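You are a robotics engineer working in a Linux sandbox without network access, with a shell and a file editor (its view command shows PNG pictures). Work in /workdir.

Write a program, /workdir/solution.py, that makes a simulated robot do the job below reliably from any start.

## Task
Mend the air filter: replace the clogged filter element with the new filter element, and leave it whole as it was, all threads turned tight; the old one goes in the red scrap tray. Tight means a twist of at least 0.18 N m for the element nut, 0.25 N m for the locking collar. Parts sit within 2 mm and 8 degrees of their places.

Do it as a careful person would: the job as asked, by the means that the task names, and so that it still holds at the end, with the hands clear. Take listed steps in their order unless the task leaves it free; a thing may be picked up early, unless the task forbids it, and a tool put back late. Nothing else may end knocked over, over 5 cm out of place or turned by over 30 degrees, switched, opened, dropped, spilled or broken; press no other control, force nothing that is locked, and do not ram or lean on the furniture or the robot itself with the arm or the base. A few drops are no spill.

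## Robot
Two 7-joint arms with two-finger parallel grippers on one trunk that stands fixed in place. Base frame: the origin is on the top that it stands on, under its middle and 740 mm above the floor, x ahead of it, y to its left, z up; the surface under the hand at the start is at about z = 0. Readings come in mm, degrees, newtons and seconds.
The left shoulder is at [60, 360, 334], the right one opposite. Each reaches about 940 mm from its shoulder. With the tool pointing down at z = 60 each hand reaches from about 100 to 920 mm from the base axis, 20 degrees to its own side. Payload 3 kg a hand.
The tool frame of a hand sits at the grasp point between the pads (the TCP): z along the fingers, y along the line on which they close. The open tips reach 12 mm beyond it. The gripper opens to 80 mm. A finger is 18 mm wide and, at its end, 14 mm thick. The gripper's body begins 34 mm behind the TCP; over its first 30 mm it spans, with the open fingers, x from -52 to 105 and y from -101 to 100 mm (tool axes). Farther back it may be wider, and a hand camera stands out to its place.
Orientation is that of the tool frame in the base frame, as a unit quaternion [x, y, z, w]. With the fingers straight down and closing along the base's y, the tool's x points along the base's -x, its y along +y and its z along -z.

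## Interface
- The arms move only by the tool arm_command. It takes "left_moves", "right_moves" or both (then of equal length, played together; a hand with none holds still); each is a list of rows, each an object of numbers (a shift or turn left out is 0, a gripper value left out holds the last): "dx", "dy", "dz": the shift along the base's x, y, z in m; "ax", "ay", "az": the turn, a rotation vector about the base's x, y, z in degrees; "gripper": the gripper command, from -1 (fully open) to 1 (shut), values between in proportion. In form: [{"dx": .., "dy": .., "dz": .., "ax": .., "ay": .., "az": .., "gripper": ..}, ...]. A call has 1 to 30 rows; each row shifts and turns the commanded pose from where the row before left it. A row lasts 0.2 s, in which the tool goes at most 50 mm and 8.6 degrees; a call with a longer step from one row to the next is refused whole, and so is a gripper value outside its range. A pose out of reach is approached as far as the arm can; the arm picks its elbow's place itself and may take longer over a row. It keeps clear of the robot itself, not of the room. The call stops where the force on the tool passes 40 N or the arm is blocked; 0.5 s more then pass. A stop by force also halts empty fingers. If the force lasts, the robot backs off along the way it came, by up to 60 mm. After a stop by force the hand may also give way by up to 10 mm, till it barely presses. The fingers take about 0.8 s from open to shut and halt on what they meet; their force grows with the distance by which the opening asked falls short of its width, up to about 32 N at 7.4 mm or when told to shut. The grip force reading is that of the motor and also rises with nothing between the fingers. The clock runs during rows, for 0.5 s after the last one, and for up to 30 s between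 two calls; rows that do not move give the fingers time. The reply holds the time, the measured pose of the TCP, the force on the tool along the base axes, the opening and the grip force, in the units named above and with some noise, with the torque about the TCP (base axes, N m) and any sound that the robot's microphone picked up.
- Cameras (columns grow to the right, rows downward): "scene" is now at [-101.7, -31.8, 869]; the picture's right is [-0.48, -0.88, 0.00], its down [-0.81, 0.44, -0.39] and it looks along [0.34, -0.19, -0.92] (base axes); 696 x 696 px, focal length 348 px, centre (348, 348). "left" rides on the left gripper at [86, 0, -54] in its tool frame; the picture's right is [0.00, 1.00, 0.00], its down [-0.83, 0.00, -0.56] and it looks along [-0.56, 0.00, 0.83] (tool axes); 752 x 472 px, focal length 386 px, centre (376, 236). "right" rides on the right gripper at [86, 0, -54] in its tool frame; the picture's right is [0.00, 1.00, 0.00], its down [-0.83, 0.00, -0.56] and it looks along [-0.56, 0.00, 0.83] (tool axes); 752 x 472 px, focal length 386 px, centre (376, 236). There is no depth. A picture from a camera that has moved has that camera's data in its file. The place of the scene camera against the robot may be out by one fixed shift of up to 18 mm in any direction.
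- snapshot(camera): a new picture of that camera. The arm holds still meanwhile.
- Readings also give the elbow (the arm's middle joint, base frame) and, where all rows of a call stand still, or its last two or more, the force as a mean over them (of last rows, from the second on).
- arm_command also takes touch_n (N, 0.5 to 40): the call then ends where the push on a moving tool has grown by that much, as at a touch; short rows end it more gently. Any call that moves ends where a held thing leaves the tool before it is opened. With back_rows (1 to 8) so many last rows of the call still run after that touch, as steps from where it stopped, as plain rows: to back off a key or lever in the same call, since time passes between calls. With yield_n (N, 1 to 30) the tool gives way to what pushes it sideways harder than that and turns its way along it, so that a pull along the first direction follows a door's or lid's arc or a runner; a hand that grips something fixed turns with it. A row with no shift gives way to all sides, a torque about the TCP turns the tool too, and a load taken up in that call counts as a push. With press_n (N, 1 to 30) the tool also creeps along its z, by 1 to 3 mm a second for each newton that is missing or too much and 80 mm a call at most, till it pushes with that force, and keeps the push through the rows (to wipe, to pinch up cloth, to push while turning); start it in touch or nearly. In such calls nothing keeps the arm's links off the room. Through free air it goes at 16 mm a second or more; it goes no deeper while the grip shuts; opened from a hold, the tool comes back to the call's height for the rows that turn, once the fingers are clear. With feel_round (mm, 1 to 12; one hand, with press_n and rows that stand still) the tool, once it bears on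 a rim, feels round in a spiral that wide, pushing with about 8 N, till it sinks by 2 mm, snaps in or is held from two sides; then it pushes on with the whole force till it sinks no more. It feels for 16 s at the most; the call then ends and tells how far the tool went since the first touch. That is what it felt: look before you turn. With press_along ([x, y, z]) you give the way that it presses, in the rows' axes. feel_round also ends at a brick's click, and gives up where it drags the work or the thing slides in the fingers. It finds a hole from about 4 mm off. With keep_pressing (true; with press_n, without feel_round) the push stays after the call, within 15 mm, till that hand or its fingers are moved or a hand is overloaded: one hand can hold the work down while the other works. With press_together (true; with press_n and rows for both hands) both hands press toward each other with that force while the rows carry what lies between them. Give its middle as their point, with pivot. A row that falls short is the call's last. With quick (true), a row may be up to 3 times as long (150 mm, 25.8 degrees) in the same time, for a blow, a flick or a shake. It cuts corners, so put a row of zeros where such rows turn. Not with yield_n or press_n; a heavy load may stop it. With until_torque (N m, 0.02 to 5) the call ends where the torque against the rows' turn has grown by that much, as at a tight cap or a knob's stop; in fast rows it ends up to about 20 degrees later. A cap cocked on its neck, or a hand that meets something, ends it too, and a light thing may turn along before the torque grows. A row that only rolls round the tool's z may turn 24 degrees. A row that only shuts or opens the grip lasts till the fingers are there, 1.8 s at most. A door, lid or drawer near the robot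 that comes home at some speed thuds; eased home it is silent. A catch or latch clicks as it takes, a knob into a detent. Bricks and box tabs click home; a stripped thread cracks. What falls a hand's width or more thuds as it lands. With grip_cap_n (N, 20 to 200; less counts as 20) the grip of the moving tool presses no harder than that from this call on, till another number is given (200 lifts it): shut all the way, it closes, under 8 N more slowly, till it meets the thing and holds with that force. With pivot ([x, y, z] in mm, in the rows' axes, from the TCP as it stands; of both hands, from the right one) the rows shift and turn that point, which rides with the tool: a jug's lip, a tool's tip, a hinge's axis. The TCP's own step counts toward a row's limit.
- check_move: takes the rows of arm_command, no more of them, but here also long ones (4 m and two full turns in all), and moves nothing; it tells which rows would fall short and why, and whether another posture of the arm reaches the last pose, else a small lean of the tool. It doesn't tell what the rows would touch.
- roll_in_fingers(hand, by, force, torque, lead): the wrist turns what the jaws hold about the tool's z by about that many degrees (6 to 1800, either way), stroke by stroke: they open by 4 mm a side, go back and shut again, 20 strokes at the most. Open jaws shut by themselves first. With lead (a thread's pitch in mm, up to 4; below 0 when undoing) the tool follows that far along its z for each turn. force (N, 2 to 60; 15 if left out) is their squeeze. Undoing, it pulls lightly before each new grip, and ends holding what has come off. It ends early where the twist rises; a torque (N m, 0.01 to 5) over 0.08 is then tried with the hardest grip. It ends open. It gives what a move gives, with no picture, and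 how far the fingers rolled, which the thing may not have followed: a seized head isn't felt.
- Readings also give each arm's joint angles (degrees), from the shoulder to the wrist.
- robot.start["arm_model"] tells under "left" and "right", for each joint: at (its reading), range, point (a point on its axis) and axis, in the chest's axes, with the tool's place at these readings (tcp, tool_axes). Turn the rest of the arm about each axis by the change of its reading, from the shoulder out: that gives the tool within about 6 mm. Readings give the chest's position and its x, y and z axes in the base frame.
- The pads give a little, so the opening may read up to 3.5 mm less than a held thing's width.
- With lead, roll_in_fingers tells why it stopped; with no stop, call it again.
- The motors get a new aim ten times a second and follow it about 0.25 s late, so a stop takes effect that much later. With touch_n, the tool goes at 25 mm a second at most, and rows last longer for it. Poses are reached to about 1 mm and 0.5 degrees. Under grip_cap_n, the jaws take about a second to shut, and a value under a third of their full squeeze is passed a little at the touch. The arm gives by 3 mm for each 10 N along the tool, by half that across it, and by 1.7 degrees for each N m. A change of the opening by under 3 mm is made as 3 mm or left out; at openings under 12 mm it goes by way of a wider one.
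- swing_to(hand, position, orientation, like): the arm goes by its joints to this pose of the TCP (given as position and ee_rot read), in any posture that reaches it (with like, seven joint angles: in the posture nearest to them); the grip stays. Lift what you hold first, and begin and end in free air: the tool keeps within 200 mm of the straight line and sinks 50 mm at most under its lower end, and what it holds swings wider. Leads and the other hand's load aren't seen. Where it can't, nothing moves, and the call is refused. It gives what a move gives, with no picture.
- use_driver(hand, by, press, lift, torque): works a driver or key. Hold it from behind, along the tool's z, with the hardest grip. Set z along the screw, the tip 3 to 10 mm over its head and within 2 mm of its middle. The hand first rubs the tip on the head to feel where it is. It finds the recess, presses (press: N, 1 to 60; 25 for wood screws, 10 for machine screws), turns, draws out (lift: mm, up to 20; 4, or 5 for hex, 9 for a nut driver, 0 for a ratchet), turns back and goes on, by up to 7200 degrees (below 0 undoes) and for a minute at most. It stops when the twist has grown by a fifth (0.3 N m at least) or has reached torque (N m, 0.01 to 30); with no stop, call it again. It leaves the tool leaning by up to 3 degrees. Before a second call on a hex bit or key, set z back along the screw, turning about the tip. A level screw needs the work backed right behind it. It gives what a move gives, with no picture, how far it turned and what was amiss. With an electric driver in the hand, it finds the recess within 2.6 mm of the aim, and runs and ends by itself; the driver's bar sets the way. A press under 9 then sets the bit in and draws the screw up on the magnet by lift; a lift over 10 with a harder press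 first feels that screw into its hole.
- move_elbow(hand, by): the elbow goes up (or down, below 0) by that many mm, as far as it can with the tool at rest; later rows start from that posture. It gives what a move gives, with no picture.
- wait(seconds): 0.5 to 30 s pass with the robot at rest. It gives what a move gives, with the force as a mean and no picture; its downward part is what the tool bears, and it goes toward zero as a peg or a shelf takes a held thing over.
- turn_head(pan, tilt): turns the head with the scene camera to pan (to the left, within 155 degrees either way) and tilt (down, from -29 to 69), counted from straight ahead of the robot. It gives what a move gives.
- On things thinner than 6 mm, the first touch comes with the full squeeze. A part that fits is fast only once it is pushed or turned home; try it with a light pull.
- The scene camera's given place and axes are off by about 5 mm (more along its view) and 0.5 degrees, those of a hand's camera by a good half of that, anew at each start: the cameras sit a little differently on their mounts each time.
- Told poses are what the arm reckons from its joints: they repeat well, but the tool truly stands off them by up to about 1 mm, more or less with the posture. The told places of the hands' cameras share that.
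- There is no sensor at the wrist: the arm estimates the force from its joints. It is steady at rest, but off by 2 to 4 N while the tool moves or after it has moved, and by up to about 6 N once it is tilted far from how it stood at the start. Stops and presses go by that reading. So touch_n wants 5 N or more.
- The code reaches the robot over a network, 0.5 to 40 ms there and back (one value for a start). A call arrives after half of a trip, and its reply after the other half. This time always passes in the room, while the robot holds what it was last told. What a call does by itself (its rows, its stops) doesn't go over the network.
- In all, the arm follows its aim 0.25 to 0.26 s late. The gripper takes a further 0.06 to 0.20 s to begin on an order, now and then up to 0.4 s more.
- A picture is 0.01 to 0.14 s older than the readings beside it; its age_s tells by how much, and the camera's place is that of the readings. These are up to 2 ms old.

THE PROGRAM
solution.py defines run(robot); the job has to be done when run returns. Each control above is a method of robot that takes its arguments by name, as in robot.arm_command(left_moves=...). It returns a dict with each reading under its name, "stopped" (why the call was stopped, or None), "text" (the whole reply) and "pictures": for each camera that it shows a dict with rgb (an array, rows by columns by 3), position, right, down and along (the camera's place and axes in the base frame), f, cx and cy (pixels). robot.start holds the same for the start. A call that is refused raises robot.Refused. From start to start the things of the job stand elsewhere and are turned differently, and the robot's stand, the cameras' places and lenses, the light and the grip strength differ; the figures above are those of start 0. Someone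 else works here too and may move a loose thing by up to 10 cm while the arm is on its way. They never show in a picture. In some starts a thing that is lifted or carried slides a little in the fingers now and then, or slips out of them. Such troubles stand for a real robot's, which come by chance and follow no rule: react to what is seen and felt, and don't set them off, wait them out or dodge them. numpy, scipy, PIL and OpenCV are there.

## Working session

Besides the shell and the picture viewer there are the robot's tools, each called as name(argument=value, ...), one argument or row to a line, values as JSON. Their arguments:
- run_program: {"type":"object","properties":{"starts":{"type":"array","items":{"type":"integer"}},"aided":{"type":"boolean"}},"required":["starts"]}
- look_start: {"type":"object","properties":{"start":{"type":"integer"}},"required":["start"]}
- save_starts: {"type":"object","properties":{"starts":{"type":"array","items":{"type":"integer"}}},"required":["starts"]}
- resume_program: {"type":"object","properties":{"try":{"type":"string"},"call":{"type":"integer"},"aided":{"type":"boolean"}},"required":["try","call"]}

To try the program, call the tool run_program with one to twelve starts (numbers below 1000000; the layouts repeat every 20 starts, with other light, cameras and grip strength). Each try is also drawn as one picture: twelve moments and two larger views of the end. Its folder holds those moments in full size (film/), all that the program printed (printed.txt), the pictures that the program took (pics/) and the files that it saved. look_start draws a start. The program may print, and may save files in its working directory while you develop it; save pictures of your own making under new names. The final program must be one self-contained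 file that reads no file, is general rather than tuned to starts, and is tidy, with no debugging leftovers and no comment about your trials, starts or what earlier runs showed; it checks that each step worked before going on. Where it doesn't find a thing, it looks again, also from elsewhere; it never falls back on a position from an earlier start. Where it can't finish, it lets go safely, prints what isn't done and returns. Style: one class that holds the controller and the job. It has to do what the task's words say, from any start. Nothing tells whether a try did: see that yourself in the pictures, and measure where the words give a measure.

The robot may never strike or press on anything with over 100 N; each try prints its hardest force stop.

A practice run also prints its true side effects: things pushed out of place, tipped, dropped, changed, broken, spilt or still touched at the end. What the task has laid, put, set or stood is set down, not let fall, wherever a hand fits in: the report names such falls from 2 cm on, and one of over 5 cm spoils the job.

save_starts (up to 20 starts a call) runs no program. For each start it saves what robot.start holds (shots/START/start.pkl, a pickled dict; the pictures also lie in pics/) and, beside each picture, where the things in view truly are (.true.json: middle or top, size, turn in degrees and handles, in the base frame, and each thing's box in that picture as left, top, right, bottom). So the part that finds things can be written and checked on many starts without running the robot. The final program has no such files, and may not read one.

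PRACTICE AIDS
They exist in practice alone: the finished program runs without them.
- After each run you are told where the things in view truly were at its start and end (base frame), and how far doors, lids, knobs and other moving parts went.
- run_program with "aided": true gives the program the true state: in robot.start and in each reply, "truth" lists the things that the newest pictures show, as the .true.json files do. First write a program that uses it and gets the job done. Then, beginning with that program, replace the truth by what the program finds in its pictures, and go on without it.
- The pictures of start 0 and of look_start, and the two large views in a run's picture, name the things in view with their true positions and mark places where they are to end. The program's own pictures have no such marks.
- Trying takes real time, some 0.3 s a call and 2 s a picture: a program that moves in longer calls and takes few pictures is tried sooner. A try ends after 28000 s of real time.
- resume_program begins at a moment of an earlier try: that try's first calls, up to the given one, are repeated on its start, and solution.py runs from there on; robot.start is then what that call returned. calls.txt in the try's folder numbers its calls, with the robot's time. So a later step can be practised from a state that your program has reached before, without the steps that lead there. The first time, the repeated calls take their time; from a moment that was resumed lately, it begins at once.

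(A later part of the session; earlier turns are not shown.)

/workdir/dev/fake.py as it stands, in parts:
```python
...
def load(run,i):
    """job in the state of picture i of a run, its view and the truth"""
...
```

run_program(
  starts=[2012,2033,2054,2075,2096,2117,2138,2159,2160,2181,2202,2227],
  aided=false,
)

```text
start 2012: the program ran to its end; ended at 1227 s after 994 calls; force stops 0; side effects: none; picture: runs/069_start2012/film.png
truly, at the start (base frame, mm): new filter element middle [362.0, 67.0, 18.0], turned -146.0 degrees; clear filter bowl middle [280.0, 60.0, 111.0], turned -90.0 degrees; slotted guard middle [280.0, 60.0, 100.0], turned -90.0 degrees; element nut middle [280.0, 60.0, 129.0], turned -90.0 degrees; locking collar middle [280.0, 60.0, 58.0], turned -90.0 degrees; scrap top [213.0, -113.0, 4.0], turned -83.0 degrees; filter leaflet middle [542.0, -63.0, 133.0], turned -84.0 degrees
truly, at the end (base frame, mm): swirl ring middle [280.0, 60.0, 65.0], turned -91.0 degrees; new filter element middle [279.0, 60.0, 88.0], turned -111.0 degrees; baffle disc middle [281.0, 60.0, 118.0], turned 41.0 degrees; clear filter bowl middle [280.0, 60.0, 110.0], turned -90.0 degrees; slotted guard middle [280.0, 60.0, 100.0], turned -90.0 degrees; element nut middle [280.0, 60.0, 129.0], turned 57.0 degrees; locking collar middle [280.0, 60.0, 58.0], turned -123.0 degrees; clogged filter element middle [214.0, -112.0, 22.0], turned -93.0 degrees; scrap top [213.0, -113.0, 4.0], turned -83.0 degrees; red scrap tray middle [213.0, -113.0, 11.0], turned -83.0 degrees; filter leaflet middle [542.0, -63.0, 133.0], turned -84.0 degrees
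The filter is mended.

start 2033: the program ran to its end; ended at 1007 s after 784 calls; force stops 0; side effects: none; picture: runs/069_start2033/film.png
truly, at the start (base frame, mm): new filter element middle [145.0, 53.0, 18.0], turned -136.0 degrees; clear filter bowl middle [280.0, 60.0, 111.0], turned -90.0 degrees; slotted guard middle [280.0, 60.0, 100.0], turned -90.0 degrees; element nut middle [280.0, 60.0, 129.0], turned -90.0 degrees; locking collar middle [280.0, 60.0, 58.0], turned -90.0 degrees; scrap top [341.0, -56.0, 4.0], turned 9.0 degrees; filter leaflet middle [591.0, 92.0, 133.0], turned -81.0 degrees; ribbed grip middle [398.0, 445.0, 54.0], turned -90.0 degrees
truly, at the end (base frame, mm): swirl ring middle [280.0, 60.0, 65.0], turned -90.0 degrees; new filter element middle [279.0, 60.0, 88.0], turned -114.0 degrees; baffle disc middle [281.0, 60.0, 118.0], turned -107.0 degrees; clear filter bowl middle [280.0, 59.0, 110.0], turned -91.0 degrees; slotted guard middle [280.0, 60.0, 100.0], turned -91.0 degrees; element nut middle [280.0, 60.0, 129.0], turned 56.0 degrees; locking collar middle [280.0, 60.0, 58.0], turned -101.0 degrees; clogged filter element middle [339.0, -60.0, 22.0], turned -118.0 degrees; scrap top [341.0, -56.0, 4.0], turned 9.0 degrees; red scrap tray middle [341.0, -56.0, 11.0], turned 9.0 degrees; filter leaflet middle [591.0, 92.0, 133.0], turned -81.0 degrees
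The filter is mended.

start 2054: the program ran to its end; ended at 1034 s after 822 calls; force stops 0; side effects: none; picture: runs/069_start2054/film.png
truly, at the start (base frame, mm): new filter element middle [289.0, -60.0, 18.0], turned 163.0 degrees; clear filter bowl middle [280.0, 60.0, 111.0], turned -90.0 degrees; slotted guard middle [280.0, 60.0, 100.0], turned -90.0 degrees; element nut middle [280.0, 60.0, 129.0], turned -90.0 degrees; locking collar middle [280.0, 60.0, 58.0], turned -90.0 degrees; scrap top [275.0, -170.0, 4.0], turned -90.0 degrees; filter leaflet middle [536.0, -1.0, 133.0], turned -90.0 degrees; ribbed grip middle [398.0, 445.0, 54.0], turned -90.0 degrees
truly, at the end (base frame, mm): swirl ring middle [280.0, 60.0, 65.0], turned -90.0 degrees; new filter element middle [280.0, 60.0, 88.0], turned -175.0 degrees; baffle disc middle [280.0, 60.0, 118.0], turned -92.0 degrees; clear filter bowl middle [279.0, 60.0, 110.0], turned -90.0 degrees; slotted guard middle [280.0, 60.0, 100.0], turned -90.0 degrees; element nut middle [280.0, 60.0, 129.0], turned 97.0 degrees; locking collar middle [280.0, 60.0, 58.0], turned -105.0 degrees; clogged filter element middle [276.0, -172.0, 22.0], turned -133.0 degrees; scrap top [275.0, -170.0, 4.0], turned -90.0 degrees; filter leaflet middle [536.0, -1.0, 133.0], turned -90.0 degrees; red scrap tray middle [275.0, -170.0, 11.0], turned -90.0 degrees
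The filter is mended.

start 2075: the program ran to its end; ended at 1128 s after 927 calls; force stops 0; side effects: none; picture: runs/069_start2075/film.png
truly, at the start (base frame, mm): new filter element middle [188.0, 105.0, 18.0], turned -176.0 degrees; clear filter bowl middle [280.0, 60.0, 111.0], turned -90.0 degrees; slotted guard middle [280.0, 60.0, 100.0], turned -90.0 degrees; element nut middle [280.0, 60.0, 129.0], turned -90.0 degrees; locking collar middle [280.0, 60.0, 58.0], turned -90.0 degrees; scrap top [330.0, -102.0, 4.0], turned 94.0 degrees; filter leaflet middle [537.0, -75.0, 133.0], turned -96.0 degrees; ribbed grip middle [398.0, 445.0, 54.0], turned -90.0 degrees
truly, at the end (base frame, mm): swirl ring middle [280.0, 60.0, 65.0], turned -90.0 degrees; new filter element middle [280.0, 60.0, 88.0], turned 147.0 degrees; baffle disc middle [280.0, 60.0, 118.0], turned -122.0 degrees; clear filter bowl middle [280.0, 60.0, 110.0], turned -90.0 degrees; slotted guard middle [280.0, 60.0, 100.0], turned -90.0 degrees; element nut middle [280.0, 60.0, 129.0], turned 7.0 degrees; locking collar middle [280.0, 60.0, 58.0], turned -83.0 degrees; clogged filter element middle [329.0, -103.0, 22.0], turned -96.0 degrees; scrap top [330.0, -102.0, 4.0], turned 94.0 degrees; red scrap tray middle [330.0, -102.0, 11.0], turned 94.0 degrees; filter leaflet middle [537.0, -75.0, 133.0], turned -96.0 degrees
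The filter is mended.

start 2096: the program ran to its end; ended at 1087 s after 857 calls; force stops 0; side effects: none; picture: runs/069_start2096/film.png
truly, at the start (base frame, mm): new filter element middle [378.0, 17.0, 18.0], turned 26.0 degrees; clear filter bowl middle [280.0, 60.0, 111.0], turned -90.0 degrees; slotted guard middle [280.0, 60.0, 100.0], turned -90.0 degrees; element nut middle [280.0, 60.0, 129.0], turned -90.0 degrees; locking collar middle [280.0, 60.0, 58.0], turned -90.0 degrees; scrap top [295.0, -144.0, 4.0], turned 45.0 degrees; filter leaflet middle [574.0, 113.0, 133.0], turned -101.0 degrees; ribbed grip middle [398.0, 445.0, 54.0], turned -90.0 degrees
truly, at the end (base frame, mm): swirl ring middle [280.0, 60.0, 65.0], turned -90.0 degrees; new filter element middle [280.0, 61.0, 88.0], turned 78.0 degrees; baffle disc middle [280.0, 61.0, 118.0], turned -108.0 degrees; clear filter bowl middle [280.0, 60.0, 110.0], turned -90.0 degrees; slotted guard middle [280.0, 60.0, 100.0], turned -94.0 degrees; element nut middle [280.0, 60.0, 129.0], turned -61.0 degrees; locking collar middle [280.0, 60.0, 58.0], turned -92.0 degrees; clogged filter element middle [297.0, -146.0, 22.0], turned -101.0 degrees; scrap top [295.0, -144.0, 4.0], turned 45.0 degrees; red scrap tray middle [295.0, -144.0, 11.0], turned 45.0 degrees; filter leaflet middle [574.0, 113.0, 133.0], turned -101.0 degrees
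Trying again: the seal did not go down over the stud.
The filter is mended.

start 2117: the program ran to its end; ended at 1351 s after 1143 calls; force stops 0; side effects: none; picture: runs/069_start2117/film.png
truly, at the start (base frame, mm): new filter element middle [358.0, 24.0, 18.0], turned 77.0 degrees; clear filter bowl middle [280.0, 60.0, 111.0], turned -90.0 degrees; slotted guard middle [280.0, 60.0, 100.0], turned -90.0 degrees; element nut middle [280.0, 60.0, 129.0], turned -90.0 degrees; locking collar middle [280.0, 60.0, 58.0], turned -90.0 degrees; scrap top [147.0, -49.0, 4.0], turned -176.0 degrees; filter leaflet middle [542.0, 4.0, 133.0], turned -75.0 degrees; ribbed grip middle [398.0, 445.0, 54.0], turned -90.0 degrees
truly, at the end (base frame, mm): swirl ring middle [280.0, 60.0, 65.0], turned -86.0 degrees; new filter element middle [280.0, 60.0, 88.0], turned 129.0 degrees; baffle disc middle [280.0, 59.0, 118.0], turned -61.0 degrees; clear filter bowl middle [280.0, 61.0, 110.0], turned -90.0 degrees; slotted guard middle [280.0, 61.0, 100.0], turned -94.0 degrees; element nut middle [280.0, 60.0, 129.0], turned 49.0 degrees; locking collar middle [280.0, 60.0, 58.0], turned -102.0 degrees; clogged filter element middle [147.0, -48.0, 22.0], turned -144.0 degrees; scrap top [147.0, -49.0, 4.0], turned -176.0 degrees; red scrap tray middle [147.0, -49.0, 11.0], turned -176.0 degrees; filter leaflet middle [542.0, 4.0, 133.0], turned -75.0 degrees
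The filter is mended.

start 2138: the program ran to its end; ended at 920 s after 707 calls; force stops 0; side effects: none; picture: runs/069_start2138/film.png
truly, at the start (base frame, mm): new filter element middle [320.0, -123.0, 18.0], turned 165.0 degrees; clear filter bowl middle [280.0, -40.0, 111.0], turned -90.0 degrees; slotted guard middle [280.0, -40.0, 100.0], turned -90.0 degrees; element nut middle [280.0, -40.0, 129.0], turned -90.0 degrees; locking collar middle [280.0, -40.0, 58.0], turned -90.0 degrees; scrap top [186.0, -128.0, 4.0], turned -165.0 degrees; filter leaflet middle [606.0, -79.0, 133.0], turned -96.0 degrees
truly, at the end (base frame, mm): swirl ring middle [280.0, -40.0, 65.0], turned -90.0 degrees; new filter element middle [280.0, -40.0, 88.0], turned -134.0 degrees; clear filter bowl middle [279.0, -40.0, 110.0], turned -90.0 degrees; slotted guard middle [280.0, -40.0, 100.0], turned -90.0 degrees; element nut middle [280.0, -40.0, 129.0], turned 76.0 degrees; locking collar middle [280.0, -40.0, 58.0], turned -70.0 degrees; clogged filter element middle [186.0, -124.0, 22.0], turned -142.0 degrees; scrap top [186.0, -128.0, 4.0], turned -165.0 degrees; red scrap tray middle [186.0, -128.0, 11.0], turned -165.0 degrees; filter leaflet middle [606.0, -79.0, 133.0], turned -96.0 degrees
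The filter is mended.

start 2159: the program ran to its end; ended at 1177 s after 977 calls; force stops 0; side effects: none; picture: runs/069_start2159/film.png
truly, at the start (base frame, mm): new filter element middle [264.0, -88.0, 18.0], turned 148.0 degrees; clear filter bowl middle [230.0, 10.0, 111.0], turned -90.0 degrees; slotted guard middle [230.0, 10.0, 100.0], turned -90.0 degrees; element nut middle [230.0, 10.0, 129.0], turned -90.0 degrees; locking collar middle [230.0, 10.0, 58.0], turned -90.0 degrees; scrap top [114.0, -92.0, 4.0], turned -95.0 degrees; filter leaflet middle [453.0, -1.0, 133.0], turned -102.0 degrees; ribbed grip middle [348.0, 395.0, 54.0], turned -90.0 degrees
truly, at the end (base frame, mm): swirl ring middle [230.0, 9.0, 65.0], turned -92.0 degrees; new filter element middle [231.0, 10.0, 88.0], turned -138.0 degrees; baffle disc middle [230.0, 10.0, 118.0], turned -33.0 degrees; clear filter bowl middle [229.0, 10.0, 110.0], turned -90.0 degrees; slotted guard middle [230.0, 10.0, 100.0], turned -90.0 degrees; element nut middle [230.0, 10.0, 129.0], turned -103.0 degrees; locking collar middle [230.0, 10.0, 58.0], turned -106.0 degrees; clogged filter element middle [112.0, -93.0, 22.0], turned -95.0 degrees; scrap top [112.0, -92.0, 4.0], turned -94.0 degrees; filter leaflet middle [453.0, -1.0, 133.0], turned -102.0 degrees; red scrap tray middle [112.0, -92.0, 11.0], turned -94.0 degrees
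Trying again: the left hand did not get through (stopped in row 4 (left hand): the held thing left the tool).
The filter is mended.

start 2160: the program ran to its end; ended at 881 s after 641 calls; force stops 0; side effects: none; picture: runs/069_start2160/film.png
truly, at the start (base frame, mm): new filter element middle [292.0, -195.0, 18.0], turned 57.0 degrees; clear filter bowl middle [280.0, -40.0, 111.0], turned -90.0 degrees; slotted guard middle [280.0, -40.0, 100.0], turned -90.0 degrees; element nut middle [280.0, -40.0, 129.0], turned -90.0 degrees; locking collar middle [280.0, -40.0, 58.0], turned -90.0 degrees; scrap top [184.0, -244.0, 4.0], turned -109.0 degrees; filter leaflet middle [618.0, -143.0, 133.0], turned -92.0 degrees; red scrap tray middle [184.0, -244.0, 11.0], turned -109.0 degrees
truly, at the end (base frame, mm): swirl ring middle [281.0, -40.0, 65.0], turned -90.0 degrees; new filter element middle [280.0, -40.0, 88.0], turned 61.0 degrees; clear filter bowl middle [280.0, -39.0, 110.0], turned -88.0 degrees; slotted guard middle [280.0, -40.0, 100.0], turned -84.0 degrees; element nut middle [280.0, -40.0, 129.0], turned 113.0 degrees; locking collar middle [280.0, -40.0, 58.0], turned -66.0 degrees; clogged filter element middle [184.0, -248.0, 22.0], turned -77.0 degrees; scrap top [184.0, -244.0, 4.0], turned -109.0 degrees; red scrap tray middle [184.0, -244.0, 11.0], turned -109.0 degrees; filter leaflet middle [618.0, -143.0, 133.0], turned -92.0 degrees
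The filter is mended.

start 2181: the program ran to its end; ended at 1103 s after 835 calls; force stops 0; side effects: none; picture: runs/069_start2181/film.png
truly, at the start (base frame, mm): new filter element middle [331.0, -35.0, 18.0], turned -82.0 degrees; clear filter bowl middle [230.0, 10.0, 111.0], turned -90.0 degrees; slotted guard middle [230.0, 10.0, 100.0], turned -90.0 degrees; element nut middle [230.0, 10.0, 129.0], turned -90.0 degrees; locking collar middle [230.0, 10.0, 58.0], turned -90.0 degrees; scrap top [225.0, -220.0, 4.0], turned -90.0 degrees; filter leaflet middle [492.0, -107.0, 133.0], turned -89.0 degrees
truly, at the end (base frame, mm): swirl ring middle [230.0, 10.0, 65.0], turned -90.0 degrees; new filter element middle [229.0, 10.0, 88.0], turned -152.0 degrees; baffle disc middle [230.0, 10.0, 118.0], turned -64.0 degrees; clear filter bowl middle [230.0, 10.0, 110.0], turned -91.0 degrees; slotted guard middle [231.0, 10.0, 100.0], turned -86.0 degrees; element nut middle [230.0, 10.0, 129.0], turned 60.0 degrees; locking collar middle [230.0, 10.0, 58.0], turned -116.0 degrees; clogged filter element middle [226.0, -217.0, 22.0], turned -9.0 degrees; scrap top [225.0, -220.0, 4.0], turned -90.0 degrees; filter leaflet middle [492.0, -107.0, 133.0], turned -89.0 degrees; red scrap tray middle [225.0, -220.0, 11.0], turned -90.0 degrees
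The filter is mended.

start 2202: the program ran to its end; ended at 1200 s after 1018 calls; force stops 0; side effects: none; picture: runs/069_start2202/film.png
truly, at the start (base frame, mm): new filter element middle [9.0, -104.0, 18.0], turned 151.0 degrees; clear filter bowl middle [180.0, 60.0, 111.0], turned -90.0 degrees; slotted guard middle [180.0, 60.0, 100.0], turned -90.0 degrees; element nut middle [180.0, 60.0, 129.0], turned -90.0 degrees; locking collar middle [180.0, 60.0, 58.0], turned -90.0 degrees; scrap top [167.0, -113.0, 4.0], turned 69.0 degrees; filter leaflet middle [391.0, 114.0, 133.0], turned -85.0 degrees
truly, at the end (base frame, mm): swirl ring middle [180.0, 60.0, 65.0], turned -91.0 degrees; baffle disc middle [180.0, 60.0, 118.0], turned -140.0 degrees; clear filter bowl middle [180.0, 60.0, 110.0], turned -90.0 degrees; slotted guard middle [180.0, 61.0, 100.0], turned -92.0 degrees; element nut middle [180.0, 60.0, 129.0], turned 116.0 degrees; locking collar middle [180.0, 60.0, 58.0], turned -90.0 degrees; clogged filter element middle [166.0, -109.0, 22.0], turned -84.0 degrees; scrap top [167.0, -113.0, 4.0], turned 69.0 degrees; filter leaflet middle [391.0, 114.0, 133.0], turned -85.0 degrees; red scrap tray middle [167.0, -113.0, 11.0], turned 69.0 degrees
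The filter is mended.

start 2227: the program ran to its end; ended at 1256 s after 977 calls; force stops 1, the hardest at 40 N; side effects: none; picture: runs/069_start2227/film.png
truly, at the start (base frame, mm): new filter element middle [352.0, 51.0, 18.0], turned -12.0 degrees; clear filter bowl middle [280.0, 60.0, 111.0], turned -90.0 degrees; slotted guard middle [280.0, 60.0, 100.0], turned -90.0 degrees; element nut middle [280.0, 60.0, 129.0], turned -90.0 degrees; locking collar middle [280.0, 60.0, 58.0], turned -90.0 degrees; scrap top [169.0, -92.0, 4.0], turned 70.0 degrees; ribbed grip middle [398.0, 445.0, 54.0], turned -90.0 degrees; filter leaflet middle [554.0, -50.0, 133.0], turned -91.0 degrees; fleece disc middle [322.0, 445.0, 30.0], turned -90.0 degrees
truly, at the end (base frame, mm): swirl ring middle [280.0, 60.0, 65.0], turned -90.0 degrees; new filter element middle [279.0, 60.0, 88.0], turned 35.0 degrees; baffle disc middle [280.0, 60.0, 118.0], turned -88.0 degrees; clear filter bowl middle [279.0, 60.0, 110.0], turned -90.0 degrees; slotted guard middle [280.0, 60.0, 100.0], turned -94.0 degrees; element nut middle [280.0, 60.0, 129.0], turned 26.0 degrees; locking collar middle [280.0, 60.0, 58.0], turned -87.0 degrees; clogged filter element middle [170.0, -91.0, 22.0], turned -68.0 degrees; scrap top [169.0, -92.0, 4.0], turned 70.0 degrees; red scrap tray middle [169.0, -92.0, 11.0], turned 70.0 degrees; filter leaflet middle [554.0, -50.0, 133.0], turned -91.0 degrees
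Trying again: the left hand did not get through (stopped in row 29 (left hand): the held thing left the tool).
Trying again: the left hand did not get through (stopped in row 3 (left hand): the held thing left the tool).
The filter is mended.
```

```bash
cd /workdir && md5sum solution.py dev/core.py && ls runs | grep '^069' && ls runs/069_start2138 runs/069_start2138/film && ls runs/069_start2138/pics | tail -8 && tail -5 runs/069_start2138/calls.txt && for r in runs/069_*; do echo $r $(ls $r/pics/*_left.png $r/pics/*_right.png 2>/dev/null | wc -l); done
```

```text
f13c1eecbeacada839db2a4dc1371fce  solution.py
f13c1eecbeacada839db2a4dc1371fce  dev/core.py
069_start2012
069_start2033
069_start2054
069_start2075
069_start2096
069_start2117
069_start2138
069_start2159
069_start2160
069_start2181
069_start2202
069_start2227
runs/069_start2138:
calls.txt
film
film.png
pics
printed.txt
solution.py

runs/069_start2138/film:
00_0s.png
01_35s.png
02_70s.png
03_104s.png
04_148s.png
05_211s.png
06_300s.png
07_416s.png
08_570s.png
09_675s.png
10_789s.png
11_920s.png
589_left.json
589_left.png
592_left.json
592_left.png
606_left.json
606_left.png
610_left.json
610_left.png
703 912.3 s arm_command
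704 913.4 s arm_command
705 915.1 s arm_command
706 915.9 s move_elbow
707 920.3 s arm_command
runs/069_start2012 37
runs/069_start2033 37
runs/069_start2054 37
runs/069_start2075 41
runs/069_start2096 45
runs/069_start2117 37
runs/069_start2138 37
runs/069_start2159 45
runs/069_start2160 37
runs/069_start2181 37
runs/069_start2202 42
runs/069_start2227 56
```

View /workdir/runs/069_start2138/film.png

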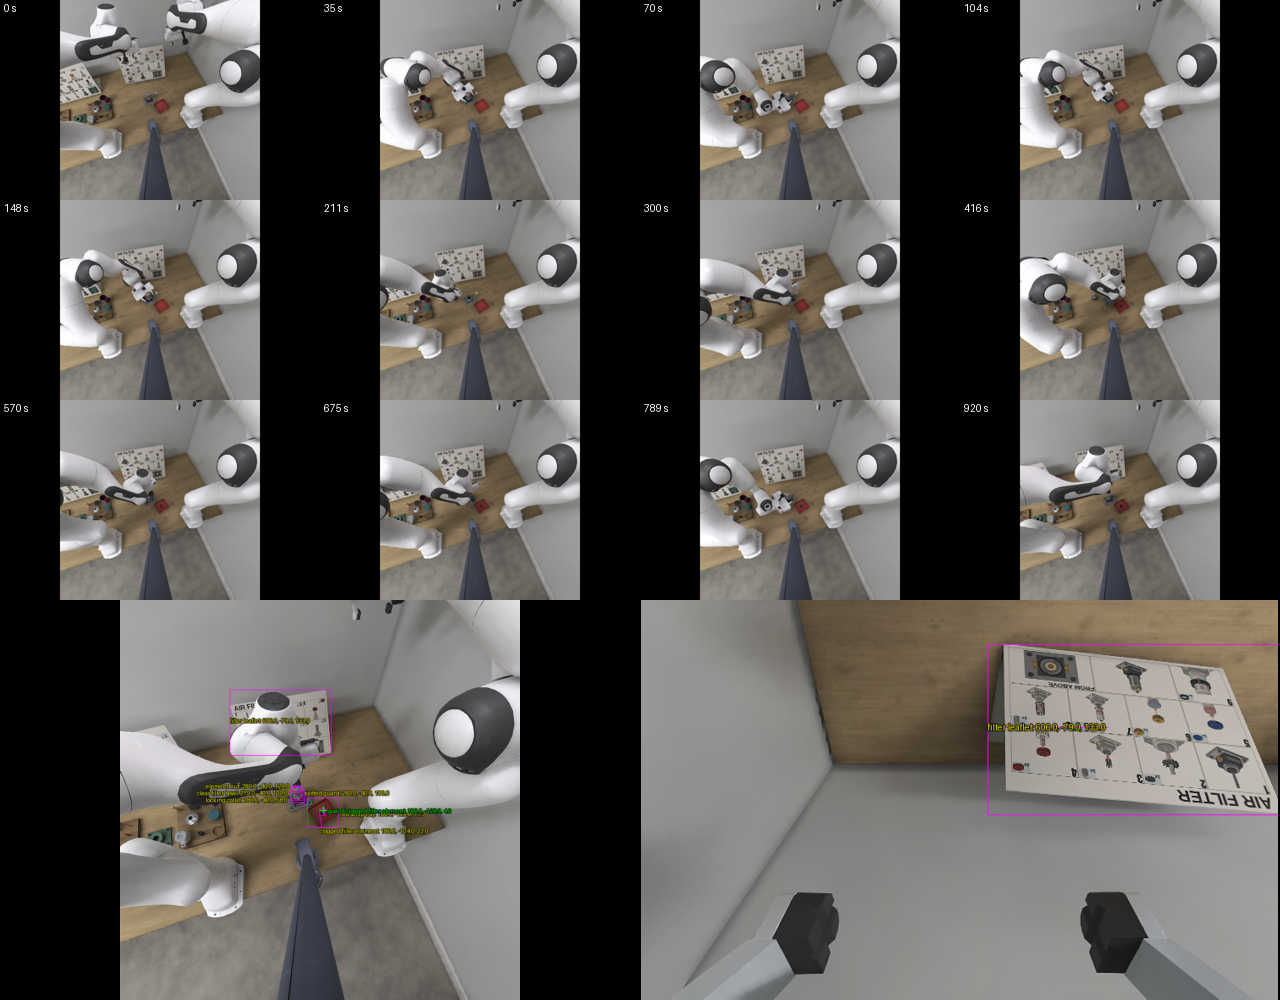

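```bash
cd /workdir && cat > dev/stack.py <<'E'
import glob,cv2,numpy as np,json,re,sys
AX={2138:(280,-40),2159:(230,10),2160:(280,-40),2181:(230,10),2202:(180,60)}
num=lambda f:int(re.findall(r'(\d+)_(?:left|right)',f)[-1])
rows=[]
for run in sorted(glob.glob('runs/069_*')):
    s=int(run.split('start')[1]); ax=np.array(AX.get(s,(280,60)),float)
    fs=sorted(glob.glob(run+'/pics/*_left.png')+glob.glob(run+'/pics/*_right.png'),key=num)
    tiles=[]
    for f in fs[9:]:
        j=json.load(open(f[:-4]+'.json')); p=np.array(j['position'])
        R=np.array([j['right'],j['down'],j['along']])
        xt=(-0.83*R[1]-0.56*R[2]); zt=(-0.56*R[1]+0.83*R[2])
        tcp=p-86*xt+54*zt
        if np.linalg.norm(tcp[:2]-ax)<6 and tcp[2]<205:
            top=tcp[2]-28
            l=R@(np.r_[ax,min(top,150)-12]-p); u,v=(np.array([j['cx'],j['cy']])+j['f']*l[:2]/l[2]).astype(int)
            im=cv2.copyMakeBorder(cv2.imread(f),200,200,200,200,0)[v+200-110:v+200+110,u+200-110:u+200+110]
            im=cv2.resize(im,(160,160),interpolation=cv2.INTER_AREA)
            cv2.putText(im,'%d z%d'%(s,tcp[2]),(2,12),0,0.45,(0,255,255),1); tiles.append(im)
    tiles=tiles[-5:]
    while len(tiles)<5: tiles.append(np.zeros((160,160,3),np.uint8))
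    rows.append(np.hstack(tiles))
cv2.imwrite('/tmp/m.png',np.hstack([np.vstack(rows[:6]),np.zeros((960,20,3),np.uint8),np.vstack(rows[6:])]))
E
python3 dev/stack.py; cat runs/069_start2138/pics/610_left.json
```

```text
{"position": [131.1, 116.5, 354.8], "right": [0.7256, 0.688, -0.0025], "down": [0.5675, -0.5965, 0.5676], "along": [0.3891, -0.4132, -0.8234], "f": 386.1, "cx": 376.0, "cy": 236.0, "age_s": 0.027}
```

View /tmp/m.png

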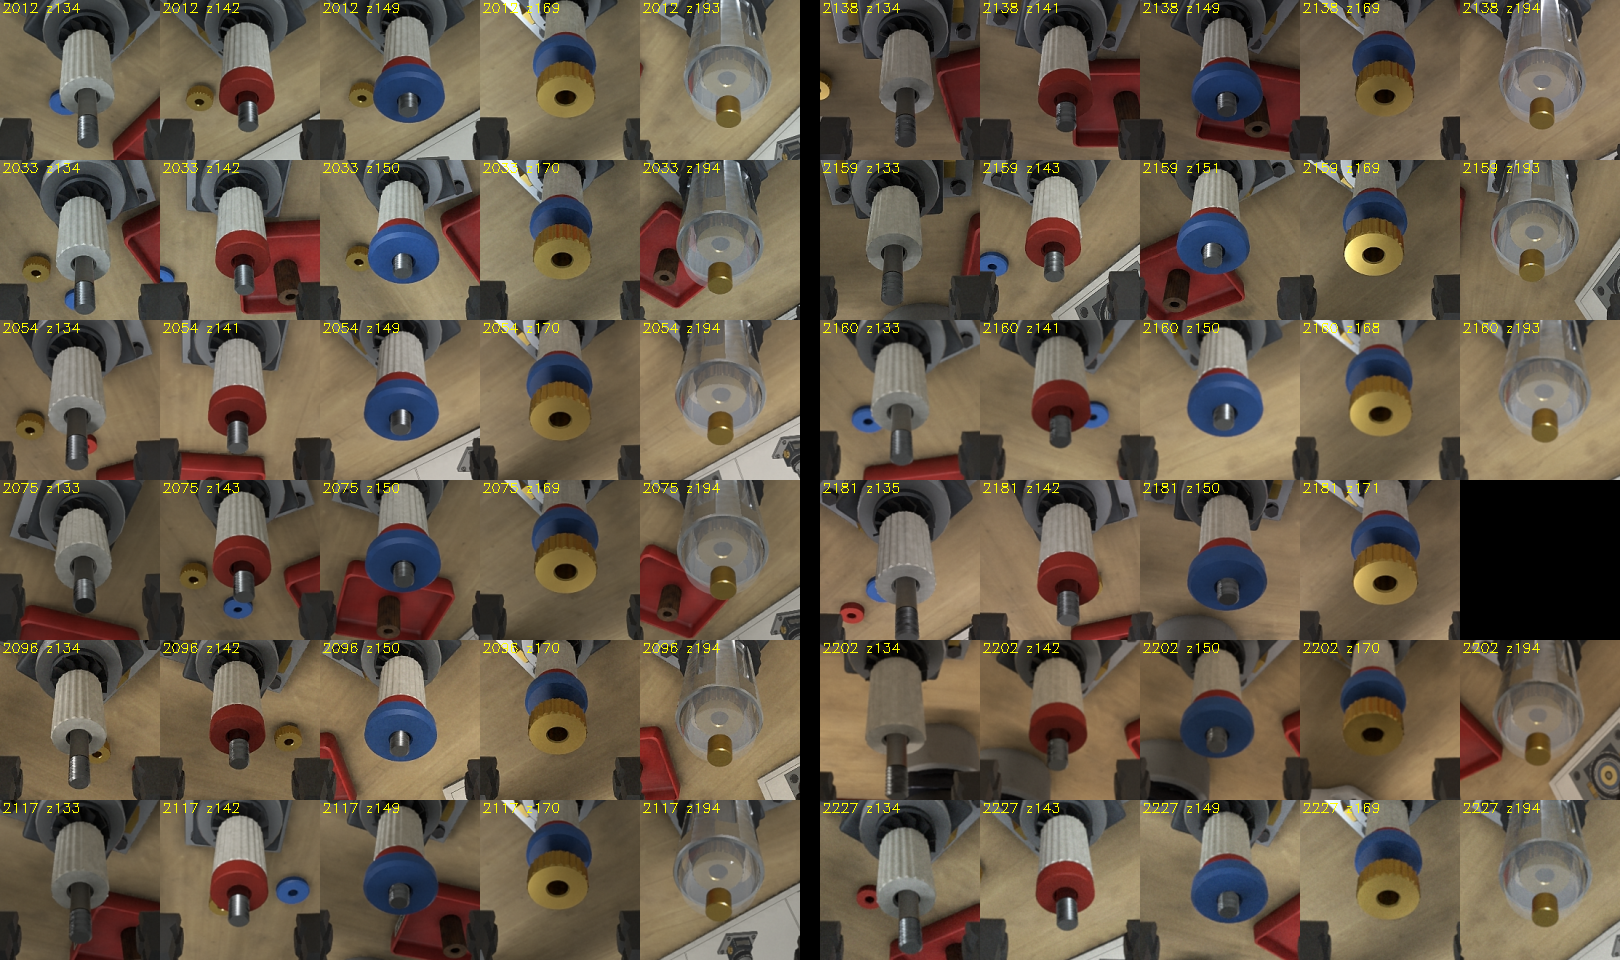

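```bash
cd /workdir && for s in 2096 2159 2227; do echo == $s; grep -n "wait" runs/069_start$s/calls.txt; ls runs/069_start$s/pics/*.png | sed 's/.*\///;s/_.*//' | sort -n | tr '\n' ' '; echo; done
python3 - <<'E'
import glob,cv2,numpy as np,json,re
num=lambda f:int(re.findall(r'(\d+)_(?:left|right)',f)[-1])
rows=[]
for s in (2096,2159,2227):
    run='runs/069_start%d'%s
    waits=[int(l.split()[0]) for l in open(run+'/calls.txt') if l.split()[-1]=='wait']
    fs=sorted(glob.glob(run+'/pics/*_left.png')+glob.glob(run+'/pics/*_right.png'),key=num)
    calls=[l.split() for l in open(run+'/calls.txt') if l[0].isdigit()]
    print(s,waits,len(fs),set(c[-1] for c in calls))
E
```

```text
== 2096
445:445 561.1 s wait
000 000 000 004 007 010 013 016 020 023 026 031 302 309 376 382 396 402 416 422 434 441 447 450 467 473 476 499 512 515 519 522 525 531 534 552 559 562 578 584 587 605 716 719 734 738 
== 2159
325:325 438.0 s wait
000 000 000 004 007 010 013 016 020 023 026 031 299 305 377 381 397 401 432 445 448 451 454 458 472 478 492 498 537 543 550 553 575 581 584 601 607 610 632 638 641 660 765 769 785 789 
== 2227
368:368 466.9 s wait
470:470 575.4 s wait
000 000 000 004 007 010 013 016 020 023 026 031 339 346 422 425 429 432 435 450 464 467 470 473 476 493 499 516 528 531 534 537 541 554 566 569 572 575 578 594 601 607 610 628 634 637 653 660 663 681 687 690 708 813 816 831 835 
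2096 [445] 45 {'check_move', 'wait', 'move_elbow', 'arm_command', 'snapshot'}
2159 [325] 45 {'check_move', 'wait', 'move_elbow', 'arm_command', 'snapshot'}
2227 [368, 470] 56 {'check_move', 'wait', 'move_elbow', 'arm_command', 'snapshot'}
```

```bash
cd /workdir && cat > dev/after.py <<'E'
import glob,cv2,numpy as np,json,re,sys
num=lambda f:int(re.findall(r'(\d+)_(?:left|right)',f)[-1])
rows=[]
for run in sys.argv[1:]:
    run='runs/'+run
    fs=[f for f in sorted(glob.glob(run+'/pics/*_left.png')+glob.glob(run+'/pics/*_right.png'),key=num) if num(f)>0]
    calls=[l.split() for l in open(run+'/calls.txt') if l[0].isdigit()]
    k=0
    for c in calls:
        if c[-1]=='snapshot': k+=1
        if c[-1]=='wait':
            t=[]
            for i in (k-1,k,k+1,k+2):
                im=cv2.resize(cv2.imread(fs[min(i,len(fs)-1)]),(400,251),interpolation=cv2.INTER_AREA)
                cv2.putText(im,'%s t=%s %s'%(run[-4:],c[1],'before' if i<k else 'after'),(4,16),0,0.55,(0,255,255),2); t.append(im)
            rows.append(np.hstack(t))
cv2.imwrite('/tmp/m.png',np.vstack(rows))
E
python3 dev/after.py 069_start2096 069_start2159 069_start2227
```

```text
(no output)
```

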